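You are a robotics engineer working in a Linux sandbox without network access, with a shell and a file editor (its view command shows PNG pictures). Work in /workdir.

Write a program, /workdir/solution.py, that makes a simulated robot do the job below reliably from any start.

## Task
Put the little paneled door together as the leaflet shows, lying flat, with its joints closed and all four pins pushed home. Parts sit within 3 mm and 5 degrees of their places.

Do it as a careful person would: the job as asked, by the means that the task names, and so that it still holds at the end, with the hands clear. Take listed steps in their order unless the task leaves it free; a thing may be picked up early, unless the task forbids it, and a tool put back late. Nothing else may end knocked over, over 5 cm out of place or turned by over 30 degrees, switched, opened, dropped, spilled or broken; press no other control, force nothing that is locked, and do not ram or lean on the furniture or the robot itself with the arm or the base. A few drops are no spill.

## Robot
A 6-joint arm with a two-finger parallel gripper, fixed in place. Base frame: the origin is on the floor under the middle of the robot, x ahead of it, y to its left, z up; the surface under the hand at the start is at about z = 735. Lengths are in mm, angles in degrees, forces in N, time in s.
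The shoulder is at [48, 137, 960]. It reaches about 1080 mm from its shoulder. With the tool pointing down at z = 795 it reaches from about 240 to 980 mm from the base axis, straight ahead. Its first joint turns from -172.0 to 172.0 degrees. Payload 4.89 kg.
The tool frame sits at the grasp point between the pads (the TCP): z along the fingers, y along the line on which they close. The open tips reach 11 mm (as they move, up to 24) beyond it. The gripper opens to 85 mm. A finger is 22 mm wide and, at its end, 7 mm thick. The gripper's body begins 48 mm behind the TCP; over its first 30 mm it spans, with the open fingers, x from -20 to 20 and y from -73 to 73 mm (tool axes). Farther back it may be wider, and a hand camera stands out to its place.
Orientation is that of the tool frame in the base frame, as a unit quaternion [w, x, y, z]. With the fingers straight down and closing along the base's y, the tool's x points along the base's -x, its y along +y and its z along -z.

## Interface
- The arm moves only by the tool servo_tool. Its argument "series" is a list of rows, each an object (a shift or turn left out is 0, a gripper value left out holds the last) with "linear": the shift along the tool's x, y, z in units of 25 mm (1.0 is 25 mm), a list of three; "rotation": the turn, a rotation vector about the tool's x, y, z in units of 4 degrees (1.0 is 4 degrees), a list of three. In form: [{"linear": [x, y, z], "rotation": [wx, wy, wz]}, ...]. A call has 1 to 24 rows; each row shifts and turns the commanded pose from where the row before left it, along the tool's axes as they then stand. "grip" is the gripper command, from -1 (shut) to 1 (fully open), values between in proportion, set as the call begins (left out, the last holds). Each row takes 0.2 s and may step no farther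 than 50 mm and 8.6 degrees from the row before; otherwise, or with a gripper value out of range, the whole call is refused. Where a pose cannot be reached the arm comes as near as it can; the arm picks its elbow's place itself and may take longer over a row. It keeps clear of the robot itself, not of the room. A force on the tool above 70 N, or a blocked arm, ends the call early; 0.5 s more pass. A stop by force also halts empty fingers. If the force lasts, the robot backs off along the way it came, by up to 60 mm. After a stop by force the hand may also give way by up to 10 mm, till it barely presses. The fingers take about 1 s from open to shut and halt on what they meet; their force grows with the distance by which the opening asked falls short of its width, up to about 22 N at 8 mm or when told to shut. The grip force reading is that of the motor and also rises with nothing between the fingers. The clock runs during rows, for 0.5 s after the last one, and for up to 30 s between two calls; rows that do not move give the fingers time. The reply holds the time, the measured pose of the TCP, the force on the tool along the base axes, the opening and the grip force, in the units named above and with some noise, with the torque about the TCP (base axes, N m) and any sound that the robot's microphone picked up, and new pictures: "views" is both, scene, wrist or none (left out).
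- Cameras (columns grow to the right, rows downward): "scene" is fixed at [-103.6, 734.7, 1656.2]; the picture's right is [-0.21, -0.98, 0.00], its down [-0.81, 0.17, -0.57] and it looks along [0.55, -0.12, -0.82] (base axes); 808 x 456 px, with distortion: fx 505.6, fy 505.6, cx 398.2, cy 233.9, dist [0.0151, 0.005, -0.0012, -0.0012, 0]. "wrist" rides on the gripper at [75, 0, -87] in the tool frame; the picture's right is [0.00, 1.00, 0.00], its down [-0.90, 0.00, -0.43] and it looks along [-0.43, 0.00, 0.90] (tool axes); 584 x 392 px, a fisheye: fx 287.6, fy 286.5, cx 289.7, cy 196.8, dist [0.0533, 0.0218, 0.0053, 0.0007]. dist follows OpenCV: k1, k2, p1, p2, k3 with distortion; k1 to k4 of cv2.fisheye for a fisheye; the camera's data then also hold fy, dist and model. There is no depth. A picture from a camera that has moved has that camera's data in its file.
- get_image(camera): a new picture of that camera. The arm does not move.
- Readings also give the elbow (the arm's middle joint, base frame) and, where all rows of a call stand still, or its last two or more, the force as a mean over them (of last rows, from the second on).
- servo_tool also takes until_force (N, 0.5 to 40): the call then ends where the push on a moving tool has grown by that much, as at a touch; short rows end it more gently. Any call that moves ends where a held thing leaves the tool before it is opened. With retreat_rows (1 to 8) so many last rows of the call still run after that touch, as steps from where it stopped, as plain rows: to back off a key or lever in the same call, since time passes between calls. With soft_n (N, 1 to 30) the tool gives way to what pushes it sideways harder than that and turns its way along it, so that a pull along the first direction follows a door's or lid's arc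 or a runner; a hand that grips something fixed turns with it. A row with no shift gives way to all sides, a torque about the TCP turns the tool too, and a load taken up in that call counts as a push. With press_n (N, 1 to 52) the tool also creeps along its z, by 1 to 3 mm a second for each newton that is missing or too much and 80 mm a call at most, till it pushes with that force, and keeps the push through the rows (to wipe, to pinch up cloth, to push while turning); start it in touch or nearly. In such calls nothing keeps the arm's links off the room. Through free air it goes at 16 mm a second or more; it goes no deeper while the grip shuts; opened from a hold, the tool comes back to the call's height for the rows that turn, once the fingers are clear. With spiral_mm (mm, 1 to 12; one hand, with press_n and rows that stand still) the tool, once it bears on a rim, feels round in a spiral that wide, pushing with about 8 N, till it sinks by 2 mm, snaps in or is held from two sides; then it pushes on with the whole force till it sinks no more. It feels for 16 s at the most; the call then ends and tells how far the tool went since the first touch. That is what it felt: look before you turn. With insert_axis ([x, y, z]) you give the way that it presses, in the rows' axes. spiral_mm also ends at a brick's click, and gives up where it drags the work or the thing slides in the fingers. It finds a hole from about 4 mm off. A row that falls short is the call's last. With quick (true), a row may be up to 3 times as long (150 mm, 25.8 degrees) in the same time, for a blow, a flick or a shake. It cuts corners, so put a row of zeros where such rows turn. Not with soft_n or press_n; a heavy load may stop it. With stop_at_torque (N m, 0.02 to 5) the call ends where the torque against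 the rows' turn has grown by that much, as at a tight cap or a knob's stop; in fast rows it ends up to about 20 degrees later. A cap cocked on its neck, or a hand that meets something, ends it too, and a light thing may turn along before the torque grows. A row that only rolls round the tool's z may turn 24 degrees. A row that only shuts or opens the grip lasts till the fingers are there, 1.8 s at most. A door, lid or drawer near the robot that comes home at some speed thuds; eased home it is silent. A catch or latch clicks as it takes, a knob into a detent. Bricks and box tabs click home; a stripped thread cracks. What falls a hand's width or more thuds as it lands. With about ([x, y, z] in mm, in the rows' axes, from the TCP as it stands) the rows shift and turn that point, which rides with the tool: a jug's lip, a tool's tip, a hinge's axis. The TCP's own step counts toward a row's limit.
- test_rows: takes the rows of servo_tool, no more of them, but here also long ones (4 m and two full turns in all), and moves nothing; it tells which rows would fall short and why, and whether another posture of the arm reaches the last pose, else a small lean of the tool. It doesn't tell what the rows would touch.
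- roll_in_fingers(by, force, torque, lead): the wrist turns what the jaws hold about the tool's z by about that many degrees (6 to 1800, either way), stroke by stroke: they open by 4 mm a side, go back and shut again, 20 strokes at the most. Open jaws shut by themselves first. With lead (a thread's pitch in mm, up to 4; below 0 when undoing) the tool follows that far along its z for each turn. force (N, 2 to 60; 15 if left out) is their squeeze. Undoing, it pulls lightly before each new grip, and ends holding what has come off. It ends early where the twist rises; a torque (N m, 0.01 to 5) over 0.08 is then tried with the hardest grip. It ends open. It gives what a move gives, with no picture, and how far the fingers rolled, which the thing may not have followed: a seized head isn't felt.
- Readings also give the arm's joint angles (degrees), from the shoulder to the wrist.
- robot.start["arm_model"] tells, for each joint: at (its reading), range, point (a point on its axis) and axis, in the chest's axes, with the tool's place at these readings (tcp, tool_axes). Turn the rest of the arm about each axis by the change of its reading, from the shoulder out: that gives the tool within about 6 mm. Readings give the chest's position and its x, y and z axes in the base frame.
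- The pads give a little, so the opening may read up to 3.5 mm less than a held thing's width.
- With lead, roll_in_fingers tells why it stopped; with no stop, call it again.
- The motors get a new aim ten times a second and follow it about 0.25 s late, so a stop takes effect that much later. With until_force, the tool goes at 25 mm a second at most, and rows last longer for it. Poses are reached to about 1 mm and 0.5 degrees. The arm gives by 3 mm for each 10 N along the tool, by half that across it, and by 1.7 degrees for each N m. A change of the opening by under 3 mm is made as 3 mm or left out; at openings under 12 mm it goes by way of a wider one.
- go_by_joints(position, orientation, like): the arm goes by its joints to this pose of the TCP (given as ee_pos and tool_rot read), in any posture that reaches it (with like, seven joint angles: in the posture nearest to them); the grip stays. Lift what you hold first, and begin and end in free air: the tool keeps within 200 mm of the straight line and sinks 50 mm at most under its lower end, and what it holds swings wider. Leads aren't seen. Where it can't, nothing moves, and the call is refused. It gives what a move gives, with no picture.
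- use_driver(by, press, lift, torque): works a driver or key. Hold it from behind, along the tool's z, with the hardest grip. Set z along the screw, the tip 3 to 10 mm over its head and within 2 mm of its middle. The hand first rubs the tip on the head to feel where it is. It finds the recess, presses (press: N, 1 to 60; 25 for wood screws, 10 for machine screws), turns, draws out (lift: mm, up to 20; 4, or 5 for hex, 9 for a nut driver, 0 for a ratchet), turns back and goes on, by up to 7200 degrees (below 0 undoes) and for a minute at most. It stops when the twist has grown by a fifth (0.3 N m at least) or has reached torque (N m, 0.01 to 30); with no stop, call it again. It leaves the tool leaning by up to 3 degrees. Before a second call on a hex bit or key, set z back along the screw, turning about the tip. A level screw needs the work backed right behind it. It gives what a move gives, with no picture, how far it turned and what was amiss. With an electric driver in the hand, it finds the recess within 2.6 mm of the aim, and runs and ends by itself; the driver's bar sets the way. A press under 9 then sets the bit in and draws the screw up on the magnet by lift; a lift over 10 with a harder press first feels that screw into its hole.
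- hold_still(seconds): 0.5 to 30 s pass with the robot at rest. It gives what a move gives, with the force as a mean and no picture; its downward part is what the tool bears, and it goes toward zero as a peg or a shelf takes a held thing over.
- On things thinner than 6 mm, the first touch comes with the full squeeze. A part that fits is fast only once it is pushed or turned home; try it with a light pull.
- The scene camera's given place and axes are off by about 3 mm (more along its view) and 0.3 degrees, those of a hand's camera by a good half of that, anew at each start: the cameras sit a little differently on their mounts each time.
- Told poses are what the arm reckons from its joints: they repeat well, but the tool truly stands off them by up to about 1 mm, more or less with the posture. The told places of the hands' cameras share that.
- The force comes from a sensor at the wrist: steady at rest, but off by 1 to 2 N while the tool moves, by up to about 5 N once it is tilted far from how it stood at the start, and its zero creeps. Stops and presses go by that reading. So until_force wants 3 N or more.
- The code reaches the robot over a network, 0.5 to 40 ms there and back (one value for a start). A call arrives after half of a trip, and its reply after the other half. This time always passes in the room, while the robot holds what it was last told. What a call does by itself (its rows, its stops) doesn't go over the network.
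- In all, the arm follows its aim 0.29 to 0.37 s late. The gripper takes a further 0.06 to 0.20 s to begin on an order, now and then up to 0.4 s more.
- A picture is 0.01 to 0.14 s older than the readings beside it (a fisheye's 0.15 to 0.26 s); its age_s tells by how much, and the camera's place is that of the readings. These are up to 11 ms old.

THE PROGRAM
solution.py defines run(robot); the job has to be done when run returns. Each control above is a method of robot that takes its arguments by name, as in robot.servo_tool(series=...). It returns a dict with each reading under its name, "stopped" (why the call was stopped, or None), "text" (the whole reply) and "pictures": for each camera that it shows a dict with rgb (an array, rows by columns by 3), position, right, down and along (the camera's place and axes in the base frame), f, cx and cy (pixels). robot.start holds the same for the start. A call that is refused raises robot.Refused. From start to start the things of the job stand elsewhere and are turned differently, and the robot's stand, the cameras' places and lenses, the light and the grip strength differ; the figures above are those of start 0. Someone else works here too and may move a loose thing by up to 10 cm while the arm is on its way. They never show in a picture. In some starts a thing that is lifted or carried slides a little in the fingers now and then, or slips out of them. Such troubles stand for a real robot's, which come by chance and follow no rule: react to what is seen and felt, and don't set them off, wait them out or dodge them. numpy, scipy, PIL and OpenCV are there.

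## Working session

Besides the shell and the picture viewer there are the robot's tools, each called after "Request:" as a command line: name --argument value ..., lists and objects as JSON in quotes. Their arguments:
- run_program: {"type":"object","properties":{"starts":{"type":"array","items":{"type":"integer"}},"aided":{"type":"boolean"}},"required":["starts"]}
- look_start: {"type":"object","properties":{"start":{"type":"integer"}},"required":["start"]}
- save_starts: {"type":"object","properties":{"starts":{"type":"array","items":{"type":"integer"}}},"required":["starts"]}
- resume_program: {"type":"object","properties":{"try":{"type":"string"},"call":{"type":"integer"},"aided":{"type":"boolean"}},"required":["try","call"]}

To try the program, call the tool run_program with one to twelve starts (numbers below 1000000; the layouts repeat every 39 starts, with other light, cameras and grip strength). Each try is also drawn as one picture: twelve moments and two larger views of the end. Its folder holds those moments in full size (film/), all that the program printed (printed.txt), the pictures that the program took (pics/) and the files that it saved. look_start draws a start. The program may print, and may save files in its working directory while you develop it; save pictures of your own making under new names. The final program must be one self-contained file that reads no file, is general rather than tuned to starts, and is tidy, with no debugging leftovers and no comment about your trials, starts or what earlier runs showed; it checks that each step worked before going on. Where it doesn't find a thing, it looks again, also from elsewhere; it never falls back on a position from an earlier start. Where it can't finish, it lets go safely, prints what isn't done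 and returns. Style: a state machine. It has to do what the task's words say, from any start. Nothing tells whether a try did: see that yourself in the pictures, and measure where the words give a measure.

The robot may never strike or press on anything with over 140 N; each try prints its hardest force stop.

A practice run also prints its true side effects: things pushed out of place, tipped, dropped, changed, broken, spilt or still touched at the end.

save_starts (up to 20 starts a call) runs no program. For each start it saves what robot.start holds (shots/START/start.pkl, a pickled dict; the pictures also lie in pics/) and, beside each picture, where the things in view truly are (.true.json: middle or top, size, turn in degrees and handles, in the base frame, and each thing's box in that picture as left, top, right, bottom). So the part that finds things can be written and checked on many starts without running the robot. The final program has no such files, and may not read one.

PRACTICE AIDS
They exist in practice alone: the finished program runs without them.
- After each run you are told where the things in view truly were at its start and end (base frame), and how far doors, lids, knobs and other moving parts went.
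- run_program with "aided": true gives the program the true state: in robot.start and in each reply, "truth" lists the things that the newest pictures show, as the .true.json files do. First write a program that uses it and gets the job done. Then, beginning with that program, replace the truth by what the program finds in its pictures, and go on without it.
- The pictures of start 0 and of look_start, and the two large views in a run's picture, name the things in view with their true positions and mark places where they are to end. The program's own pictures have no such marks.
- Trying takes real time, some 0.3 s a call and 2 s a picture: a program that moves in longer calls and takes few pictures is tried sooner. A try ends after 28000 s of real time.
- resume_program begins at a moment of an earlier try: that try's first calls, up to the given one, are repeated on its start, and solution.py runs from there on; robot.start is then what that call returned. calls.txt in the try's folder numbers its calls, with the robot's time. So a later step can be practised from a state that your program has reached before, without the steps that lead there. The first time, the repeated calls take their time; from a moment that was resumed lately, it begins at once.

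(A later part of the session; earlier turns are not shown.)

```bash
cd /workdir && cat src/60_planner.py && cat src/50_bench.py
```

```text
# ----------------------------------------------------------------------------------------------
# Planning
# ----------------------------------------------------------------------------------------------

CARRY_HEIGHT = 56.0
HOVER = 90.0
TIPPING_ANGLE = 42.0
LEANS = (0, 8, -8, 16, -16, 24, -24, 32, -32)
WIDTHS = {END_RAIL: 40, MIDDLE_RAIL: 40, HINGE_STILE: 40, PANEL: 60, KNOB_STILE: 22, HOLDER: 76, PIN: 14}
WIDTHS.update(dict.fromkeys(UPENDED.values(), THICKNESS))


@functools.lru_cache(maxsize=None)
def hand_spheres(opening, width):
    """Centres and radii of spheres that cover the hand, and the room that it closes through."""
    half, tip = opening / 2, tip_reach(opening)
    finger = np.vstack([lattice(11, (width / 2, half + 7.5), (tip - 38, tip), 5.6),
                        lattice(8, (half + 12.5, half + 12.5), (tip - 42, tip - 3), 5.6)])
    finger = np.vstack([np.c_[finger, np.zeros(len(finger))], [0, half + 15, tip - 52, 15], [0, half + 8, -55, 22]])
    body = [[0, 0, z, 43] for z in (-95, -140, -190)] + [[78, 0, -93, 25], [-48, 0, -95, 30]]
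    spheres = np.vstack([finger, finger * [1, -1, 1, 1], body])
    return spheres[:, :3], spheres[:, 3]


def pinch(point, yaw, lean, width, floor):
    """The hand that has a point between its pads, with their lowest corner at the height floor."""
    sine, cosine, room = np.sin(np.radians(lean)), np.cos(np.radians(lean)), point[2] - floor
    from_side = min(11.0, 0.5 * room / (abs(sine) + 1e-9))
    from_tip = (room - from_side * abs(sine)) / cosine
    return Hand(point, yaw, lean).placing([np.sign(sine) * (11 - from_side), 0, tip_reach(width) - from_tip], point)


def setting(held, yaw, point, tilt=0.0):
    """The hand that sets a thing, held at that pose in the tool's frame, on a point: upright unless tilted."""
    x, _, z = held.axes[:, 2]
    return Hand(point, yaw, wrap(np.degrees(np.arctan2(-x, -z)) + tilt)).placing(held.p, point)


def fingertips(hand, opening):
    return hand([[0, side * opening / 2, tip_reach(opening)] for side in (-1, 1)])


def fingertip_height(hand, opening):
    return hand([[x, 0, tip_reach(opening)] for x in (-11, 11)])[:, 2].min()


class Target:
    """A pose to put a thing at; for a pin, socket is the hole that is there."""

    def __init__(self, pose, cost=0.0, socket=None):
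        self.pose, self.cost, self.socket = pose, cost, socket

    @classmethod
    def hole(cls, owner, index):
        return cls(Pose(owner.mouth(index) - PIN_SHANK * UP, owner.pose.axes), socket=(owner, index))


class Grasp:
    """A way to take a thing.

    held is the thing's pose in the tool's frame, release the hand that puts it down at the
    target, and blockers are the things that must be moved first.  In a rough grasp the thing
    may turn as the fingers close.
    """

    def __init__(self, thing, hand, width, spare, cost, rough=False):
        self.thing, self.hand, self.width, self.rough = thing, hand, width, rough
        self.opening, self.cost = min(width + spare, FULL_OPENING), cost + (20 - spare) / 2
        self.stance, self.held = thing.stance, hand.inverse() * thing.pose
        self.release = self.target = None
        self.blockers = []

    def releases(self, target):
        """The hands that bring the thing to a target.

        They lean an upended part until it falls on its back, and let a pin go early if the fingers are in the way.
        """
        pose = target.pose
        if self.thing.kind is not PIN:
            hand = setting(self.held, self.hand.turn + pose.yaw - self.stance.yaw, pose.p)
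            if self.thing.upended:
                edge, cant = [0, THICKNESS / 2, 0], -TIPPING_ANGLE * np.cos(np.radians(hand.turn - pose.yaw))
                hand = Hand(hand.p, hand.turn, hand.lean, cant).placing(self.held(edge), pose(edge))
            return [hand]
        if self.rough:
            return [self.hand.carried(self.stance, flat(*pose([0, 0, PIN_HEAD]), pose.yaw))] * bool(pose.tilt > 15)
        surface = pose.p[2] + PIN_SHANK if target.socket else BENCH_HEIGHT
        ways = [(0, -pose.tilt), (180, pose.tilt)] if pose.tilt > 15 else [(turn, 0) for turn in range(0, 360, 30)]
        hands = [setting(self.held, pose.yaw + turn, pose.p, tilt) for turn, tilt in ways]
        early = [max(0.0, surface + 1.5 - fingertip_height(hand, self.width)) for hand in hands]
        return [hand.shifted(by * UP) for hand, by in zip(hands, early) if by < PIN_SHANK - 8 and abs(hand.lean) < 66]


class Planner:
    """Chooses grasps, places and routes that the arm reaches without touching anything.

    So that nothing is tried over and over, it shuns the snags, where fingertips have failed, and
    the spots at which a kind of thing has been parked before.
    """

    def __init__(self, bench, kinematics):
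        self.bench, self.kinematics = bench, kinematics
        self.snags, self.parked = [], collections.defaultdict(list)

    def gaps(self, hands, opening, width=None, ignoring=(), load=None):
        """The least gap of the hands, and of the points of a load, to each thing near them.

        The key None stands for the bench and for other people's things.
        """
        centres, radii = hand_spheres(round(opening), round(opening if width is None else width))
        if load is not None:
            centres, radii = np.vstack([centres, load]), np.r_[radii, np.zeros(len(load))]
        points = np.vstack([np.vstack([hand(centres), self.kinematics.wrist_points(hand)]) for hand in hands])
        radii = np.tile(np.r_[radii, 58, 58, 58], len(hands))
        lows = points[:, 2] - radii
        gaps = {None: min(lows[radii > 0].min() - BENCH_HEIGHT - 8, self.bench.clutter_gap(points, radii))}
        for thing in self.bench.obstacles(*ignoring):
            near = lows < thing.bulk[:, 2].max() + 25
            near &= norm(points - thing.middle) - radii < norm(thing.kind.size) + 25
            if near.any():
                gaps[thing] = (thing.distance(points[near]) - radii[near]).min() - self.margin(thing)
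        return gaps

    @staticmethod
    def margin(thing):
        return {PIN: 3.0, LEAFLET: 8.0}.get(thing.kind, 1.0)

    def works_at(self, hand):
        """Whether the arm reaches a hand, and the ways to it from above."""
        return all(map(self.kinematics.reaches, (hand, hand.backed(HOVER), hand.shifted(CARRY_HEIGHT * UP))))

    def strain(self, hand):
        stretch, roll = self.kinematics.solve(hand)
        return 0.2 * abs(hand.lean) + 0.02 * abs(roll) + 100 * max(0.0, stretch - 0.96)

    def judge(self, hand, opening, width, ignoring):
        """The cost of working at a hand, and what is in the way there."""
        approach = [hand.backed(back) for back in (0, 14, 35, HOVER)] + [hand.shifted(CARRY_HEIGHT * UP)]
        gaps = self.gaps(approach, opening, width, ignoring)
        cost = self.strain(hand) + sum(np.clip(7 - gap, 0, 7) ** 2 / 6 for gap in gaps.values())
        cost += sum(20 * ramp(norm(fingertips(hand, opening) - snag).min(), 28, 5) for snag in self.snags)
        return cost, [thing for thing, gap in gaps.items() if gap < 0]

    @staticmethod
    def holds(thing):
        """The ways to hold a thing, wherever it is."""
        kind, pose, width, stance = thing.kind, thing.pose, WIDTHS[thing.kind], thing.stance
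        if kind is PIN and pose.tilt > 15:
            floors = {max(BENCH_HEIGHT + 2, round(thing.middle[2] - sink)) for sink in (8, 4.5)}
            ways = [(pose([0, 0, PIN_HEAD + 1]), turn, lean, floor, floor - min(floors))
                    for turn in ((0, 180) if thing.freedom is LEANING else range(0, 360, 30))
                    for lean in range(-64, 65, 8) for floor in floors]
        elif kind is PIN:
            ways = [(thing.middle, turn, lean, pose.p[2] + PIN_SHANK + 1.8 - sink * abs(lean), 0.5 * sink * abs(lean))
                    for turn in range(0, 360, 15) for lean in LEANS for sink in {0, 0.2 * (abs(lean) > 10)}]
        elif kind is KNOB_STILE:
            knob, slant = pose([0, 0, 36]), stance.local(stance.p + pose.axes[:, 2])
            ways = [(knob, turn, lean, knob[2] - 10 + 10 * norm(slant[:2]), 60 * abs(slant @ about_z(turn)[:, 1]))
                    for turn in range(0, 360, 15) for lean in LEANS]
        else:
            middle, floor = (33, 26) if thing.upended else (THICKNESS / 2, 3)
            beside_knob = 25 * (kind.part is KNOB_STILE)
            ways = [(pose([x, 0, middle]), turn, lean, pose([x, 0, floor])[2], 0.25 * abs(x))
                    for x in (0, 10, -10, 20, -20, 30, -30) if abs(x) >= beside_knob
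                    for turn in (0, 180) for lean in LEANS]
        return [Grasp(thing, pinch(point, stance.yaw + turn, lean, width, floor), width, spare, cost)
                for point, turn, lean, floor, cost in ways for spare in (20, 10)]

    def rough_holds(self, pin):
        """Ways to take a fallen pin that cannot be taken squarely: from beside the door, or from far off."""
        grasps, ways = [], [(aside, 0) for aside in (0, 4, -4, 7.5, -7.5)] + [(0, lean) for lean in (16, 32, -32)]
        for turn, (aside, lean) in itertools.product(range(0, 360, 15), ways):
            frame = flat(*pin.middle, self.bench.home.yaw + turn) * flat(aside, 0)
            x, y, _ = frame.local(pin.bulk).T
            low, high = y[abs(x) < 13].min(), y[abs(x) < 13].max()
            floor = max(BENCH_HEIGHT + 2, frame.p[2] - 5)
            hand = pinch(frame([0, (low + high) / 2, 0]), frame.yaw, lean, high - low, floor)
            grasps.append(Grasp(pin, hand, high - low, 8, 130 + abs(aside), rough=True))
        return grasps

    def grasps(self, thing, fixed=()):
        """The grasps within reach that only loose parts may be in the way of, best first."""
        movable, riders = set(self.bench.loose()) - set(fixed), self.bench.riders(thing)
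        grasps = []
        for grasp in self.holds(thing) + (self.rough_holds(thing) if thing.freedom is LEANING else []):
            if self.works_at(grasp.hand):
                cost, in_way = self.judge(grasp.hand, grasp.opening, grasp.width, [thing] + riders)
                grasp.blockers = riders + in_way
                grasp.cost += cost + 60 * len(grasp.blockers)
                if movable.issuperset(grasp.blockers):
                    grasps.append(grasp)
        return sorted(grasps, key=lambda grasp: grasp.cost)

    def transfer(self, thing, targets, fixed=()):
        """The best grasp that also puts the thing at one of the targets, or None."""
        best, least = None, np.inf
        for grasp in self.grasps(thing, fixed) if targets else ():
            if grasp.cost + min(target.cost for target in targets) >= least:
                break
            cost = self.aim(grasp, targets, fixed, least - grasp.cost)
            if cost is not None:
                best, least = grasp, grasp.cost + cost
        return best

    def aim(self, grasp, targets, fixed, limit=np.inf):
        """Gives a grasp its best target and release; returns their cost, or None if none is under the limit."""
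        movable, best = set(self.bench.loose()) - set(fixed), None
        options = [(target.cost + self.strain(release), release, target) for target in targets
                   for release in grasp.releases(target) if self.kinematics.reaches(release)]
        for least, release, target in sorted(options, key=lambda option: option[0])[:12]:
            if least < limit and self.works_at(release):
                cost, in_way = self.judge(release, grasp.opening, grasp.width, [grasp.thing] + grasp.blockers)
                cost += target.cost + 60 * len(in_way)
                if movable.issuperset(in_way) and cost < limit:
                    best, limit = (release, target, grasp.blockers + in_way), cost
        if best is None:
            return None
        grasp.release, grasp.target, grasp.blockers = best
        return limit

    def free_room(self, things, slots=()):
        """A chart of how far each spot is from the things, the slots' lanes and the mat's edge."""
        bench, chart = self.bench, self.bench.chart
        free = np.ones(chart.points.shape[:2], np.uint8)
        outlines = [thing.pose(solid.points) for thing in things for solid in thing.kind.solids]
        for outline in outlines + [bench.home(slot.lane.points) for slot in slots]:
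            cv2.fillConvexPoly(free, cv2.convexHull(np.rint(chart.cells(outline)).astype(np.int32)), 0)
        return np.minimum(chart.distances(free), bench.room)

    def spots(self, thing, footprint, yaws, near, slots=SLOTS):
        """Level targets for a footprint on free mat beside the slots' lanes, if possible within near of the base."""
        chart, room = self.bench.chart, self.free_room(self.bench.obstacles(thing), slots)
        spots = chart.points[room > thing.kind.size[1] + 6][::23]
        spots = spots[chart.frame.local(spots)[:, 1] < 0]
        too_far = np.clip(norm(spots[:, :2] - self.kinematics.base[:2]) - near, 0, None)
        way = 0.01 * norm(spots - thing.pose.p) + 0.5 * too_far
        way += sum(25 * ramp(norm(spots - spot), 110, 20) for spot in self.parked[thing.kind])
        targets = []
        for yaw in yaws:
            gap = View.read(room, chart.cells(spots[:, None] + footprint @ about_z(yaw).T)).min(1, initial=40.0)
            cost = np.clip(30 - gap, 0, None) ** 2 / 15 + way
            targets += [Target(flat(*spots[i], yaw), cost[i]) for i in np.argsort(cost)[:12:4] if gap[i] > 6]
        return targets

    def parking(self, thing):
        """Targets out of the way: for a pin the holder's holes, or else free mat.

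        An end rail is laid across the arm, so that the wrist can take it from either end, and an
        upended part gets room to be tipped over.
        """
        bench = self.bench
        if thing.kind is PIN:
            holes = [Target.hole(holder, index) for holder in bench.all(HOLDER) for index in range(len(HOLDER.holes))]
            return [hole for hole in holes if not bench.pin_in(hole.socket)] + [
                Target(spot.pose, spot.cost + 25) for spot in self.spots(thing, ring(0, 0, 0, 20), [0], 760)]
        length, width, _ = thing.kind.size
        if thing.upended:
            return self.spots(thing, face(length, (-15, 55), 0), np.arange(0, 360, 15), 800, slots=())
        footprint = np.vstack([face(length, width, 0), face(10, width + 16 * (thing.kind is not KNOB_STILE), 0)])
        yaws = [yaw for yaw in bench.home.yaw + np.arange(0, 360, 15) if thing.kind is not END_RAIL
                or abs(wrap(yaw - self.kinematics.bearing(bench.home.p), 180)) > 40]
        return self.spots(thing, footprint, yaws, 840)

    def layings(self, pin):
        """Targets at which a fallen pin lies so that it can be stood up from there."""
        targets, parking = [], self.parking(pin)
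        footprint = np.vstack([ring(20, 0, 0, 24), face((20, 60), 15, 0)])
        spots = self.spots(pin, footprint, self.kinematics.bearing(pin.pose.p) + np.arange(120, 241, 20), 800)
< truncated lines 272-570 >
..."""
        if self.clutter is None:
            return np.inf
        cells = np.clip(self.chart.cells(points), 0, np.subtract(self.clutter.shape[::-1], 1))
        beside, above = View.read(self.clutter, cells) - 1, points[:, 2] - BENCH_HEIGHT - CLUTTER_HEIGHT
        return (np.maximum(beside, above) - radii).min()

    def adopt(self, base):
        """Sets the work place by the batten, whose front faces the robot's base."""
        pose = self.one(BATTEN).pose
        self.home = pose * flat(0, 0, 0, 0 if pose.local(base)[1] < 0 else 180) * BATTEN_PLACE.inverse()
        self.one(BATTEN).pose = self.home * BATTEN_PLACE
        self.chart = Chart(self.home, (-450, 450), (-390, 230), 2.0)

    def update(self, views):
        """Fits the known things to new pictures; gives those that seem to be no longer there."""
        gone = []
        for thing in sorted(self.besides(*self.all(BATTEN)), key=lambda thing: list(STOCK).index(thing.kind.part)):
            if thing.socket:
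                self.seat(thing, thing.socket)
            if thing.slot in INNER_SLOTS and self.closed():
                thing.pose = thing.slot.poses(self.frame_of(thing.slot))[0]
            elif not self.follow(thing, views):
                gone.append(thing)
        self.note_slots()
        return gone

    def follow(self, thing, views):
        """Fits one thing anew where the pictures show it well; False if they show that it is gone."""
        others, before = self.besides(thing), thing.pose
        views = [view for view in views if view.looks_down_on(thing.middle)]
        thing.likeness = likeness(thing, views, others)
        if thing.likeness is None:
            return True
        score = fitted(thing, views, others, doubt=0.5 if thing.slot else 1.5)[0]
        if score >= max(LIKELY, thing.likeness - 0.1):
            thing.likeness = score
            if thing.kind is END_RAIL and thing.slot is None:
                self.orient(thing, views)
            if thing.freedom is LEANING:
                self.support(thing)
        else:
            thing.pose = before
        return max(score, thing.likeness) >= UNLIKELY

    def note_slots(self):
        """Marks the flat parts that sit in their places, and unmarks those that have left them."""
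        if self.home is None or not self.all(HINGE_STILE):
            return
        for slot in [HINGE_SLOT, KNOB_SLOT] + INNER_SLOTS:
            frame, part, slack = self.frame_of(slot), self.part_in(slot), 3.0 * self.locked(slot)
            if part and not slot.seats(frame, part, slack + 1.5):
                part.slot = None
            for thing in self.all(slot.kind):
                if thing.slot is None and slot.seats(frame, thing, slack):
                    thing.slot = slot

    def closed(self):
        """Whether the knob stile is on, or very nearly so."""
        return any(KNOB_SLOT.seats(self.frame_of(KNOB_SLOT), stile, slack=8.0) for stile in self.all(KNOB_STILE))

    def locked(self, slot):
        """Whether a pin or the knob stile holds the part in a slot, so that it cannot be a little way out."""
        pinned = [PINNED_SLOTS[pin.socket[1]] for pin in self.all(PIN)
                  if pin.slot and pin.socket[0].kind is HINGE_STILE]
        return slot in pinned or (slot in INNER_SLOTS and self.closed())

    @staticmethod
    def seat(pin, socket):
        """Stands a pin in a hole, at the height that it has."""
        x, y, z = socket[0].mouth(socket[1])
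        pin.pose, pin.socket, pin.freedom = flat(x, y, max(pin.pose.p[2], z - PIN_SHANK)), socket, SOCKETED

    def support(self, pin):
        """Works out whether a pin lies, or stands on its head, on its tip or in a hole."""
        (x, y, z), floor = pin.middle, self.floor(pin.middle)
        if pin.pose.tilt > 160:
            pin.pose, pin.freedom = Pose([x, y, floor + PIN_LENGTH], rotation([180, 0, 0])), STANDING
        elif pin.freedom is LEANING:
            for tilt, height in PIN_RESTS:
                if abs(pin.pose.tilt - tilt) < 5.5 and abs(z - floor - height) < 3:
                    pin.pose = pin_pose([x, y, floor + height], pin.stance.yaw, tilt)
        elif self.hole_under(pin):
            self.seat(pin, self.hole_under(pin))
        elif abs(pin.pose.p[2] - BENCH_HEIGHT) < 2.5:
            pin.pose, pin.freedom = flat(*pin.pose.p[:2], BENCH_HEIGHT), STANDING

    def hole_under(self, pin):
        """The socket that an upright pin is in or over, if any."""
        for owner in self.all(HINGE_STILE, KNOB_STILE, HOLDER):
            for index in range(len(owner.kind.holes)):
                if norm((owner.mouth(index) - pin.pose.p)[:2]) < 5:
                    return owner, index
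        return None

    def orient(self, rail, views):
        """Turns an end rail's frame round if the pictures show its groove on the other side."""
        rail.groove_evidence += groove_evidence(rail, views, self.besides(rail))
        if rail.groove_evidence < 0:
            rail.pose, rail.groove_evidence = rail.pose * flat(0, 0, 0, 180), -rail.groove_evidence

    def search(self, views, least, kinds=tuple(STOCK)[:-1]):
        """Takes up the missing flat things that have that likeness, looking first at their places in the door."""
        for kind, guesses in itertools.product(kinds, (self.joined_parts, self.level_parts)):
            for score, thing in ranked(guesses(kind, views), least) if kind in self.missing() else ():
                self.admit(score, thing)
        for rail in self.all(END_RAIL):
            if rail.slot is None and rail.groove_evidence == 0:
                self.orient(rail, views)

    def has_room_for(self, thing):
        """Whether such a thing is still missing, and would be no deeper inside another one than a tenon is."""
        return thing.kind.part in self.missing() and not any(
            other.distance(thing.middle) < (5 if other.kind is thing.kind else -4) or thing.distance(other.middle) < -4
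            for other in self.obstacles())

    def admit(self, score, thing):
        """Takes a thing up; from now on it is not judged by brass, which glares from some sides."""
        if self.has_room_for(thing):
            self.things.append(thing)
            thing.likeness, thing.marks = score, [mark for mark in thing.marks if mark[0] != "brass"]
            self.note_slots()

    def joined_parts(self, kind, views):
        """Guesses at a thing in its place in or behind the door."""
        if kind is HINGE_STILE:
            return [self.fit_level(kind, self.home, views)] if self.home else []
        places = [BATTEN_PLACE] * (kind is BATTEN) + [slot.pose for slot in SLOTS if slot.kind is kind]
        return [self.fit_level(kind, stile.pose * place, views) for stile in self.all(HINGE_STILE) for place in places]

    def shapes(self, kind, views, height, unseen):
        """The level poses at which the pictures show a kind's shape at that height, outside the known things."""
        hiding = self.obstacles(*self.all(BATTEN)) if kind is HINGE_STILE else self.obstacles()
        layers = self.chart.layers(views, list({name for name, _ in kind.marks}), height, hiding, unseen)
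        turns = (0, 180) if kind.part is KNOB_STILE else (0,)
        return [pose * flat(0, 0, 0, turn) for pose in self.chart.matches(kind, layers) for turn in turns]

    def level_parts(self, kind, views):
        """Guesses at a thing that lies flat on the bench."""
        height = min(kind.size[2], THICKNESS)
        return [self.fit_level(kind, pose, views) for pose in self.shapes(kind, views, height, 0.0)]

    def perched_parts(self, kind, views):
        """Guesses at a part that rests on other things, aslant or flat."""
        slants = [Pose([0, 0, 23], rotation(turn)) for turn in ([22, 0, 0], [-22, 0, 0], [0, 16, 0], [0, -16, 0])]
        rests = {33: slants + [flat(0, 0, 18)], 48: [flat(0, 0, 33), flat(0, 0, 41)]}
        return [self.fit_part(kind, pose * rest * flat(0, 0, -THICKNESS / 2), views)
                for height in rests for pose in self.shapes(kind, views, height, 0.5) for rest in rests[height]]

    def upended_parts(self, kind, views):
        """Guesses at a part that stands on its edge, or leans from there."""
        poses = self.shapes(UPENDED[kind], views, 36, 0.5) if kind in UPENDED else ()
        return [self.fit_part(UPENDED[kind], pose * Pose([0, 0, 22], rotation([roll, 0, 0])) * flat(0, 0, -20), views)
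                for pose in poses for roll in (0, 22, -22)]

    def fit_level(self, kind, pose, views):
        """Fits a thing that lies flat; a part of the door is judged among those that seem to be joined to it."""
        score, part = fitted(Thing(kind, pose), views, self.things)
        fellows = self.fellows(part, views)
        return fitted(part, views, self.things + fellows) if fellows else (score, part)

    def fellows(self, part, views):
        """The other parts and pins whose faces show at their places in the door, if that part is at its own."""
        stiles = [part] if part.kind is HINGE_STILE else self.all(HINGE_STILE)
        places = [(slot, stile.pose) for stile in stiles for slot in [HINGE_SLOT] + SLOTS]
        others = [Thing(slot.kind, door * slot.pose) for slot, door in places if not slot.seats(door, part, slack=3.0)]
        if len(others) == len(places):
            return []
        others += [Thing(PIN, Pose(stile.mouth(index) - PIN_SHANK * UP)) for stile in others + [part]
                   if stile.kind in (HINGE_STILE, KNOB_STILE) for index in (0, 1)]
        return [other for other in others if mark_scores(other, views, [])[0][0] > LIKELY]

    def fit_part(self, kind, pose, views):
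        """Fits a flat part freely, and lays it on the bench if that is where it comes out."""
        score, part = fitted(Thing(kind, pose, PERCHED), views, self.things, (12, 9, 6, 4, 2.5, 2.5), 12.0)
        if part.pose.tilt < 3 and part.pose.p[2] < BENCH_HEIGHT + 3:
            return self.fit_level(kind, flat(*part.pose.p[:2], BENCH_HEIGHT, part.pose.yaw), views)
        return score * (part.bulk[:, 2].min() > BENCH_HEIGHT - 5), part

    def guesses(self, kind, views, least):
        """Unknown things of a kind that the pictures seem to show, as (likeness, thing), best first."""
        ways = (self.joined_parts, self.level_parts, self.perched_parts, self.upended_parts)
        found = self.pins(views) if kind is PIN else [guess for way in ways for guess in way(kind, views)]
        distinct = []
        for score, thing in ranked(found, least):
            if all(norm(thing.middle - other.middle) > 8 for _, other in distinct):
                distinct.append((score, thing))
        return distinct[:8]

    def pins(self, views):
        """Guesses at pins, from the round walnut spots at the heights that a head can have."""
        heights = (7.0, 17.0, 27.0, 37.0, 47.0)
        radius = norm(lattice(18, 18, (0, 0), self.chart.pitch)).reshape(19, 19)
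        disc, around = radius < 6.5, (radius > 12) & (radius < 18)
        scores = [cv2.filter2D(self.chart.layers(views, ["walnut"], height, self.all(PIN))["walnut"], -1,
                               disc / disc.sum() - around / around.sum()) for height in heights]
        level = np.argmax(scores, 0)
        knobs = [thing.middle[:2] for thing in self.all(KNOB_STILE)]
        guesses = []
        for cell in self.chart.peaks(np.max(scores, 0), 0.3, 12, 16):
            head = self.chart.points[cell] + heights[level[cell]] * UP
            if all(norm(head[:2] - knob) > 22 for knob in knobs):
                guesses.append(self.fit_pin(head, views))
        return guesses

    def fit_pin(self, head, views):
        """The best account of a pin whose head is seen near that point: upright, leaning, lying or on its head."""
        eyes = [view.frame.p - head for view in views if view.sample("walnut", head[None])[1][0]]
        sight = sum(eye / norm(eye) ** 3 for eye in eyes) + 1e-9 * UP

        def guess(z, yaw=0.0, tilt=0.0):
            return pin_pose(head + sight * (z - head[2]) / sight[2], yaw, tilt)

        def walnut(pose):
            samples = [view.sample("walnut", pose(lattice(0, 0, (2, 32), 3))) for view in views]
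            return sum(values[seen].sum() for values, seen in samples)

        poses = [guess(z) for z in {BENCH_HEIGHT + PIN_HEAD, max(BENCH_HEIGHT + PIN_HEAD, head[2])}]
        score, pin = best_of(fitted(Thing(PIN, pose, UPRIGHT), views, self.things) for pose in poses)
        lowest = BENCH_HEIGHT if self.hole_under(pin) else self.floor(pin.middle)
        options = [(score * (pin.pose.p[2] > lowest - 4), pin)]
        ways = itertools.product({BENCH_HEIGHT, self.floor(head)}, ((40, 23.0), (84, 7.0), (178, 7.0)))
        for floor, (tilt, height) in ways if options[0][0] < 0.9 else ():
            pose = max((guess(floor + height, yaw, tilt) for yaw in range(0, 360, 15)), key=walnut)
            score, pin = fitted(Thing(PIN, pose, LEANING), views, self.things, (6, 5, 4, 3, 2.5, 2.5))
            if pin.pose.tilt > 15:
                options.append((score - 0.08, pin))
        score, pin = best_of(options)
        self.support(pin)
        return score, pin

    def find_leaflet(self, views):
        """Finds the leaflet's bottom edge behind the batten, and then where the white ends on it."""
        def white(points):
            samples = [view.sample("white", points) for view in views]
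            return sum((values - 0.4) * seen for values, seen in samples) / (0.5 + sum(seen for _, seen in samples))

        poses = [self.chart.frame * flat(0, y, 0, yaw) for y in range(50, 150, 3) for yaw in range(-10, 11)]
        above, before = (white(np.array([pose(lattice(120, (y, y), (z, z), 8)) for pose in poses]))
                         for y, z in ((2, 5.5), (-4, 0)))
        pose = poses[np.argmax((above - before).mean(1))]
        strip = lattice(450, (3, 3), (8, 8), 4)
        middle = strip[np.argmax(np.convolve(white(pose(strip)), np.ones(105), "same"))]
        score, leaflet = fitted(Thing(LEAFLET, pose * flat(middle[0], 0)), views, self.things)
        if score >= LIKELY:
            self.leaflet = leaflet

    def map_room(self, views):
        """Charts how far each spot is from the edge of the job's mat and from other people's things."""
        layers = self.chart.layers(views, ["mat"], 0.0, self.things)
        square = np.ones((5, 5), np.uint8)
        green = cv2.morphologyEx((layers["mat"] > 0.5).astype(np.uint8), cv2.MORPH_OPEN, square)
        mat = cv2.fillConvexPoly(np.zeros_like(green), cv2.convexHull(cv2.findNonZero(green)), 1)
        foreign = self.chart.layers(views, ["foreign"], 12.0, self.obstacles())["foreign"] > 0.6
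        foreign[:, :np.argmax(mat.mean(0) > 0.3) + 6] = False
        foreign = cv2.morphologyEx(foreign.astype(np.uint8), cv2.MORPH_OPEN, square)
        self.room, self.clutter = self.chart.distances(mat * (1 - foreign)), self.chart.distances(1 - foreign)
```

```bash
cd /workdir && cat src/70_hands.py
```

```text
# ----------------------------------------------------------------------------------------------
# Handling
# ----------------------------------------------------------------------------------------------

TOUCH, SLIDE_FORCE, PLUG_FORCE = 5.0, 11.0, 10.0


def between_pads(held):
    """The pose of a pin in the tool's frame once the pads have brought it into the plane between them."""
    head, axis = held([0, 0, PIN_HEAD]) * [1, 0, 1], unit(held.axes[:, 2] * [1, 0, 1])
    return Pose(head - PIN_HEAD * axis, np.stack([np.cross([0, 1, 0], axis), [0, 1, 0], axis], 1))


class Worker:
    """Looks at, carries and pushes things, and checks each of these as it goes."""

    def __init__(self, robot):
        self.arm, self.bench = Arm(robot), Bench()
        self.planner = Planner(self.bench, self.arm.kinematics)
        self.grasp = None

    def go(self, *goals, **options):
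        if not self.arm.move(*goals, **options):
            raise Setback(f"a move ended early ({self.arm.hindrance})")

    def travel(self, goal):
        """Goes over the things to a raised hand, with a load or else with open fingers."""
        if self.grasp:
            self.go(*self.planner.route(self.arm.aim, goal, self.grasp), pace=25)
            self.check_hold()
        else:
            self.go(*self.planner.route(self.arm.aim, goal), opening=FULL_OPENING)

    def view(self):
        picture = self.arm.picture()
        return View(picture, self.arm.pose, self.arm.opening, self.bench.mount)

    def glance(self, hand, *wanted):
        """Brings what is known up to date from a picture there; gives the things that it leaves in doubt."""
        self.travel(hand)
        if self.arm.opening < FULL_OPENING - 3:
            self.arm.grip(FULL_OPENING)
        gone = self.bench.update([self.view()])
        return gone + [thing for thing in wanted if not credible(thing.likeness, thing) and thing not in gone]

    def look(self, hand, *wanted):
        """Makes sure that the things are where they are thought to be, if need be from a second side."""
        doubted = self.glance(hand, *wanted)
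        if len(doubted) == 1:
            middle = doubted[0].middle
            first = unit(hand(CAMERA_PLACE) - middle)
            doubted = self.glance(self.planner.vantage(middle, lambda eye: 2 * min(norm(unit(eye) - first), 0.45)
                                                       + unit(eye)[2] - norm(eye) / 150), *doubted)
        if doubted:
            self.bench.forget(*doubted)
            raise Setback(f"the {doubted[0].kind.name} is not where it was")

    def look_at(self, thing, hand=None):
        """Looks at a thing from that hand, or from another if there is none that looks down on it."""
        if hand is None or unit(hand(CAMERA_PLACE) - thing.middle)[2] < 0.65:
            hand = self.planner.vantage(thing.middle, lambda eye: unit(eye)[2] - norm(eye) / 150)
        self.look(hand, thing)

    def examine(self, guess):
        """Fits a guessed thing anew in close pictures from three sides, and takes it up if they bear it out."""
        bench, middle, views, eyes = self.bench, guess.middle, [], []
        for _ in range(3):
            hand = self.planner.vantage(middle, lambda eye: min([1.0] + [norm(unit(eye) - other) for other in eyes])
                                        - norm(eye) / 400)
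            self.travel(hand)
            views.append(self.view())
            eyes.append(unit(hand(CAMERA_PLACE) - middle))
        if guess.kind is PIN:
            score, thing = bench.fit_pin(middle, views)
        else:
            score, thing = bench.fit_part(guess.kind, guess.pose, views)
        if credible(score, thing):
            bench.admit(score, thing)

    def check_hold(self):
        if not self.arm.holds(self.grasp.width):
            raise Setback(f"the {self.grasp.thing.kind.name} is not in the fingers")

    def approach(self, hand, opening):
        """Comes down from hovering along the fingers, feeling for the last of the way."""
        if norm(self.arm.aim.p - hand.backed(HOVER).p) > 12 or abs(wrap(self.arm.aim.turn - hand.turn)) > 8:
            self.travel(hand.backed(HOVER))
        self.go(hand.backed(45), opening=opening)
        if not self.arm.move(hand, guard=TOUCH + 2, pace=12):
            self.planner.snags.extend(fingertips(hand, opening))
            raise Setback("the fingers meet something on their way down")

    def withdraw(self):
        self.go(self.arm.aim.backed(HOVER))

    def take(self, grasp):
        """Looks at a thing once more and closes the fingers on it; False if the plan no longer holds."""
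        thing = grasp.thing
        self.look_at(thing, grasp.hand.backed(HOVER))
        hand = grasp.hand.carried(grasp.stance, thing.stance)
        if (abs(wrap(hand.turn - grasp.hand.turn)) > 25 or not self.planner.works_at(hand)
                or self.planner.judge(hand, grasp.opening, grasp.width, [thing])[1]):
            return False
        self.approach(hand, grasp.opening)
        self.arm.grip(0)
        grasp.hand, grasp.stance, grasp.held = hand, thing.stance, hand.inverse() * thing.pose
        if grasp.rough:
            grasp.width = max(self.arm.opening, 7.5)
        elif thing.kind is PIN:
            grasp.held = between_pads(grasp.held)
        self.grasp, thing.slot, thing.socket = grasp, None, None
        if not self.arm.holds(grasp.width):
            self.planner.snags.extend(fingertips(hand, grasp.opening))
            raise Setback(f"the fingers do not get hold of the {thing.kind.name}")
        return True

    def lift(self):
        self.go(self.arm.aim.shifted(CARRY_HEIGHT * UP), pace=15)
        self.check_hold()

    def let_go(self):
        """Opens the fingers and draws them back; the thing is taken to stay as it was held."""
        grasp, self.grasp = self.grasp, None
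        thing, pose = grasp.thing, self.arm.pose * grasp.held
        if thing.kind is PIN and pose.tilt > 15:
            thing.pose, thing.freedom = Pose([*pose.p[:2], grasp.target.pose.p[2]], pose.axes), LEANING
        else:
            thing.pose = flat(*pose.p[:2], BENCH_HEIGHT, pose.yaw)
            thing.freedom = STANDING if thing.kind is PIN else LEVEL
        self.arm.grip(grasp.opening)
        self.withdraw()

    def set_down(self, hand):
        """Lowers the load until the bench bears it."""
        self.travel(hand.shifted(CARRY_HEIGHT * UP))
        self.arm.move(hand.shifted(-2 * UP), guard=TOUCH, pace=8)
        self.check_hold()
        if self.arm.pose.p[2] - hand.p[2] > (25 if self.grasp.thing.freedom is PERCHED else 12):
            raise Setback(f"something is under the {self.grasp.thing.kind.name}")

    def carry(self, grasp, parking):
        """Moves a thing to the grasp's target on the bench; one that may topple or roll has to be found anew."""
        thing = grasp.thing
        if self.take(grasp):
            self.lift()
            self.set_down(grasp.release)
            self.let_go()
            if parking:
                self.planner.parked[thing.kind].append(grasp.target.pose.p)
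            if thing.upended:
                self.bench.forget(thing)
            elif thing.freedom is LEANING:
                self.bench.forget(thing)
                self.examine(thing)
            else:
                self.look_at(thing, self.arm.aim)

    def slide(self, grasp, slot):
        """Slides a part that lies before its slot into it, in the fingers."""
        part, bench = grasp.thing, self.bench
        if not self.take(grasp):
            return
        frame = bench.frame_of(slot)
        across, along = frame.axes[:, 0], frame.axes[:, 1]
        goal = grasp.hand.carried(part.pose, slot.nearest(frame, part, slot.push_length))
        beyond = 0.0 if slot.push_length else bench.overtravel()
        for aside in (0.0, 1.4, -1.4, 2.8, -2.8):
            short = (goal.p - self.arm.pose.p) @ along + 4 * (aside != 0)
            self.arm.move(goal.shifted(aside * across - short * along), guard=SLIDE_FORCE, pace=4)
            self.arm.move(goal.shifted(aside * across + beyond * along), guard=SLIDE_FORCE, pace=6)
            self.check_hold()
            jammed = (goal.p - self.arm.pose.p) @ along > 9
            if not jammed:
                break
        self.let_go()
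        self.look_at(part, self.arm.aim)
        if jammed:
            raise Setback(f"the {part.kind.name} does not slide in")

    def push(self, thing, hand, way, distance, opening):
        """Pushes a flat part with the fingertips, from the hand that just touches it."""
        start = hand.shifted(-8 * way)
        self.approach(start, opening)
        self.arm.move(hand.shifted(distance * way), guard=SLIDE_FORCE, pace=6)
        thing.pose = Pose(thing.pose.p + way * max(0.0, (self.arm.pose.p - hand.p) @ way), thing.pose.axes)
        self.go(self.arm.aim.shifted(-5 * way))
        self.withdraw()
        self.look_at(thing)

    def plug(self, grasp):
        """Puts a pin into the hole at the grasp's target."""
        if not self.take(grasp):
            return
        pin, (owner, index) = grasp.thing, grasp.target.socket
        self.lift()
        self.travel(setting(grasp.held, grasp.release.turn, owner.mouth(index) + 36 * UP))
        sight = self.measure_pin(owner)
        depth = self.probe(owner.mouth(index))
        if depth < 6:
            down = -self.arm.pose.axes[2]
            way = sight if sight @ down > 0.5 else down
            grasp.held.p -= way * depth / (way @ down)
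            self.feel_for_hole(owner.mouth(index))
        self.let_go()
        self.bench.seat(pin, (owner, index))
        self.look_at(pin, self.arm.aim)

    def measure_pin(self, owner):
        """Sees in one picture where the held pin's tip and its hole are.

        Gives the line of sight to the tip, in the tool's frame; along it the picture tells little.
        """
        grasp, view = self.grasp, self.view()
        pin, held = grasp.thing, grasp.held
        pin.pose, pin.freedom = self.arm.pose * held, PINCHED
        refine(pin, [view], self.bench.besides(pin), (10, 8, 6, 4, 3, 3), 2.5)
        seen = self.arm.pose.inverse() * pin.pose
        sight = unit(seen.p - self.arm.pose.local(view.frame.p))
        shifted = Pose(seen.p + sight * (sight @ (held.p - seen.p)), held.axes)
        grasp.held = seen if angle_between(held, seen) > 7 else shifted
        if not self.bench.follow(owner, [view]):
            raise Setback(f"the {owner.kind.name} is not where it was")
        return sight

    def probe(self, spot):
        """Lowers the held pin gently onto a spot of a part's top; gives how deep its tip went in."""
        grasp = self.grasp
        above = setting(grasp.held, grasp.release.turn, spot + 6 * UP)
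        if self.arm.aim.p[2] < above.p[2]:
            self.go(self.arm.aim.at_height(above.p[2]))
        self.arm.settle(above)
        room = min(PIN_SHANK + 7.5, fingertip_height(above, grasp.width) - spot[2])
        self.arm.move(self.arm.aim.shifted(-room * UP), guard=PLUG_FORCE, pace=1.5)
        self.check_hold()
        return spot[2] - self.arm.pose(grasp.held.p)[2]

    def feel_for_hole(self, mouth):
        """Probes before and behind a hole's mouth until the held pin sinks in."""
        for aside in (0.0, 2.2, -2.2, 4.4, -4.4, 6.6, -6.6):
            depth = self.probe(mouth + aside * about_z(self.arm.aim.turn)[:, 0])
            if depth > 5.5:
                return
            if depth > 2.5:
                raise Setback("the pin turns in the fingers")
        raise Setback("the pin does not go into its hole")

    def press(self, pin):
        """Pushes a pin down with the shut fingertips, and feels whether it is home."""
        owner, index = pin.socket
        top = owner.mouth(index) + (PIN_LENGTH - PIN_SHANK) * UP
        hand = self.planner.pressing(top)
        self.travel(hand.backed(HOVER))
        self.arm.grip(0)
        self.go(hand.shifted(22 * UP))
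        for force in (18.0, 28.0, 40.0):
            self.arm.move(hand.shifted(-(4 + 0.3 * force) * UP), guard=force, pace=4)
            proud = self.arm.pose.p[2] - hand.p[2]
            self.go(self.arm.aim.shifted((8 + 0.3 * force) * UP))
            if proud < 2.0:
                break
        self.go(hand.shifted(22 * UP), hand.backed(HOVER))
        if proud < -3.5:
            self.bench.forget(pin)
            raise Setback("a pin is not in its hole")
        pin.pose.p[2] = top[2] - PIN_LENGTH + proud * (proud > 3.5)
        pin.slot = pin.socket if proud < 3.5 else None

    def put_back(self):
        """Puts a lifted part back where it lay flat, and anything else on free mat."""
        grasp, hand = self.grasp, self.grasp.hand
        if grasp.thing.freedom is not LEVEL:
            grasp.blockers = []
            spots = [spot for spot in self.planner.parking(grasp.thing) if not spot.socket]
            if self.planner.aim(grasp, spots, self.bench.things) is not None:
                hand = grasp.release
        self.go(self.arm.aim.at_height(max(self.arm.aim.p[2], grasp.hand.p[2] + CARRY_HEIGHT)))
        self.set_down(hand)

    def come_clear(self):
        """After a setback: puts down what is still held, lets go, and raises the hand."""
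        grasp = self.grasp
        if grasp:
            if self.arm.holds(grasp.width) and self.arm.pose.p[2] > grasp.hand.p[2] + 3:
                    self.put_back()
            self.grasp = None
            self.bench.forget(grasp.thing)
            self.arm.grip(grasp.opening)
        low = BENCH_HEIGHT + 110 - self.arm.aim.p[2]
        if low > 0:
            self.arm.move(self.arm.aim.backed(low / np.cos(np.radians(min(abs(self.arm.aim.lean), 45)))))
```

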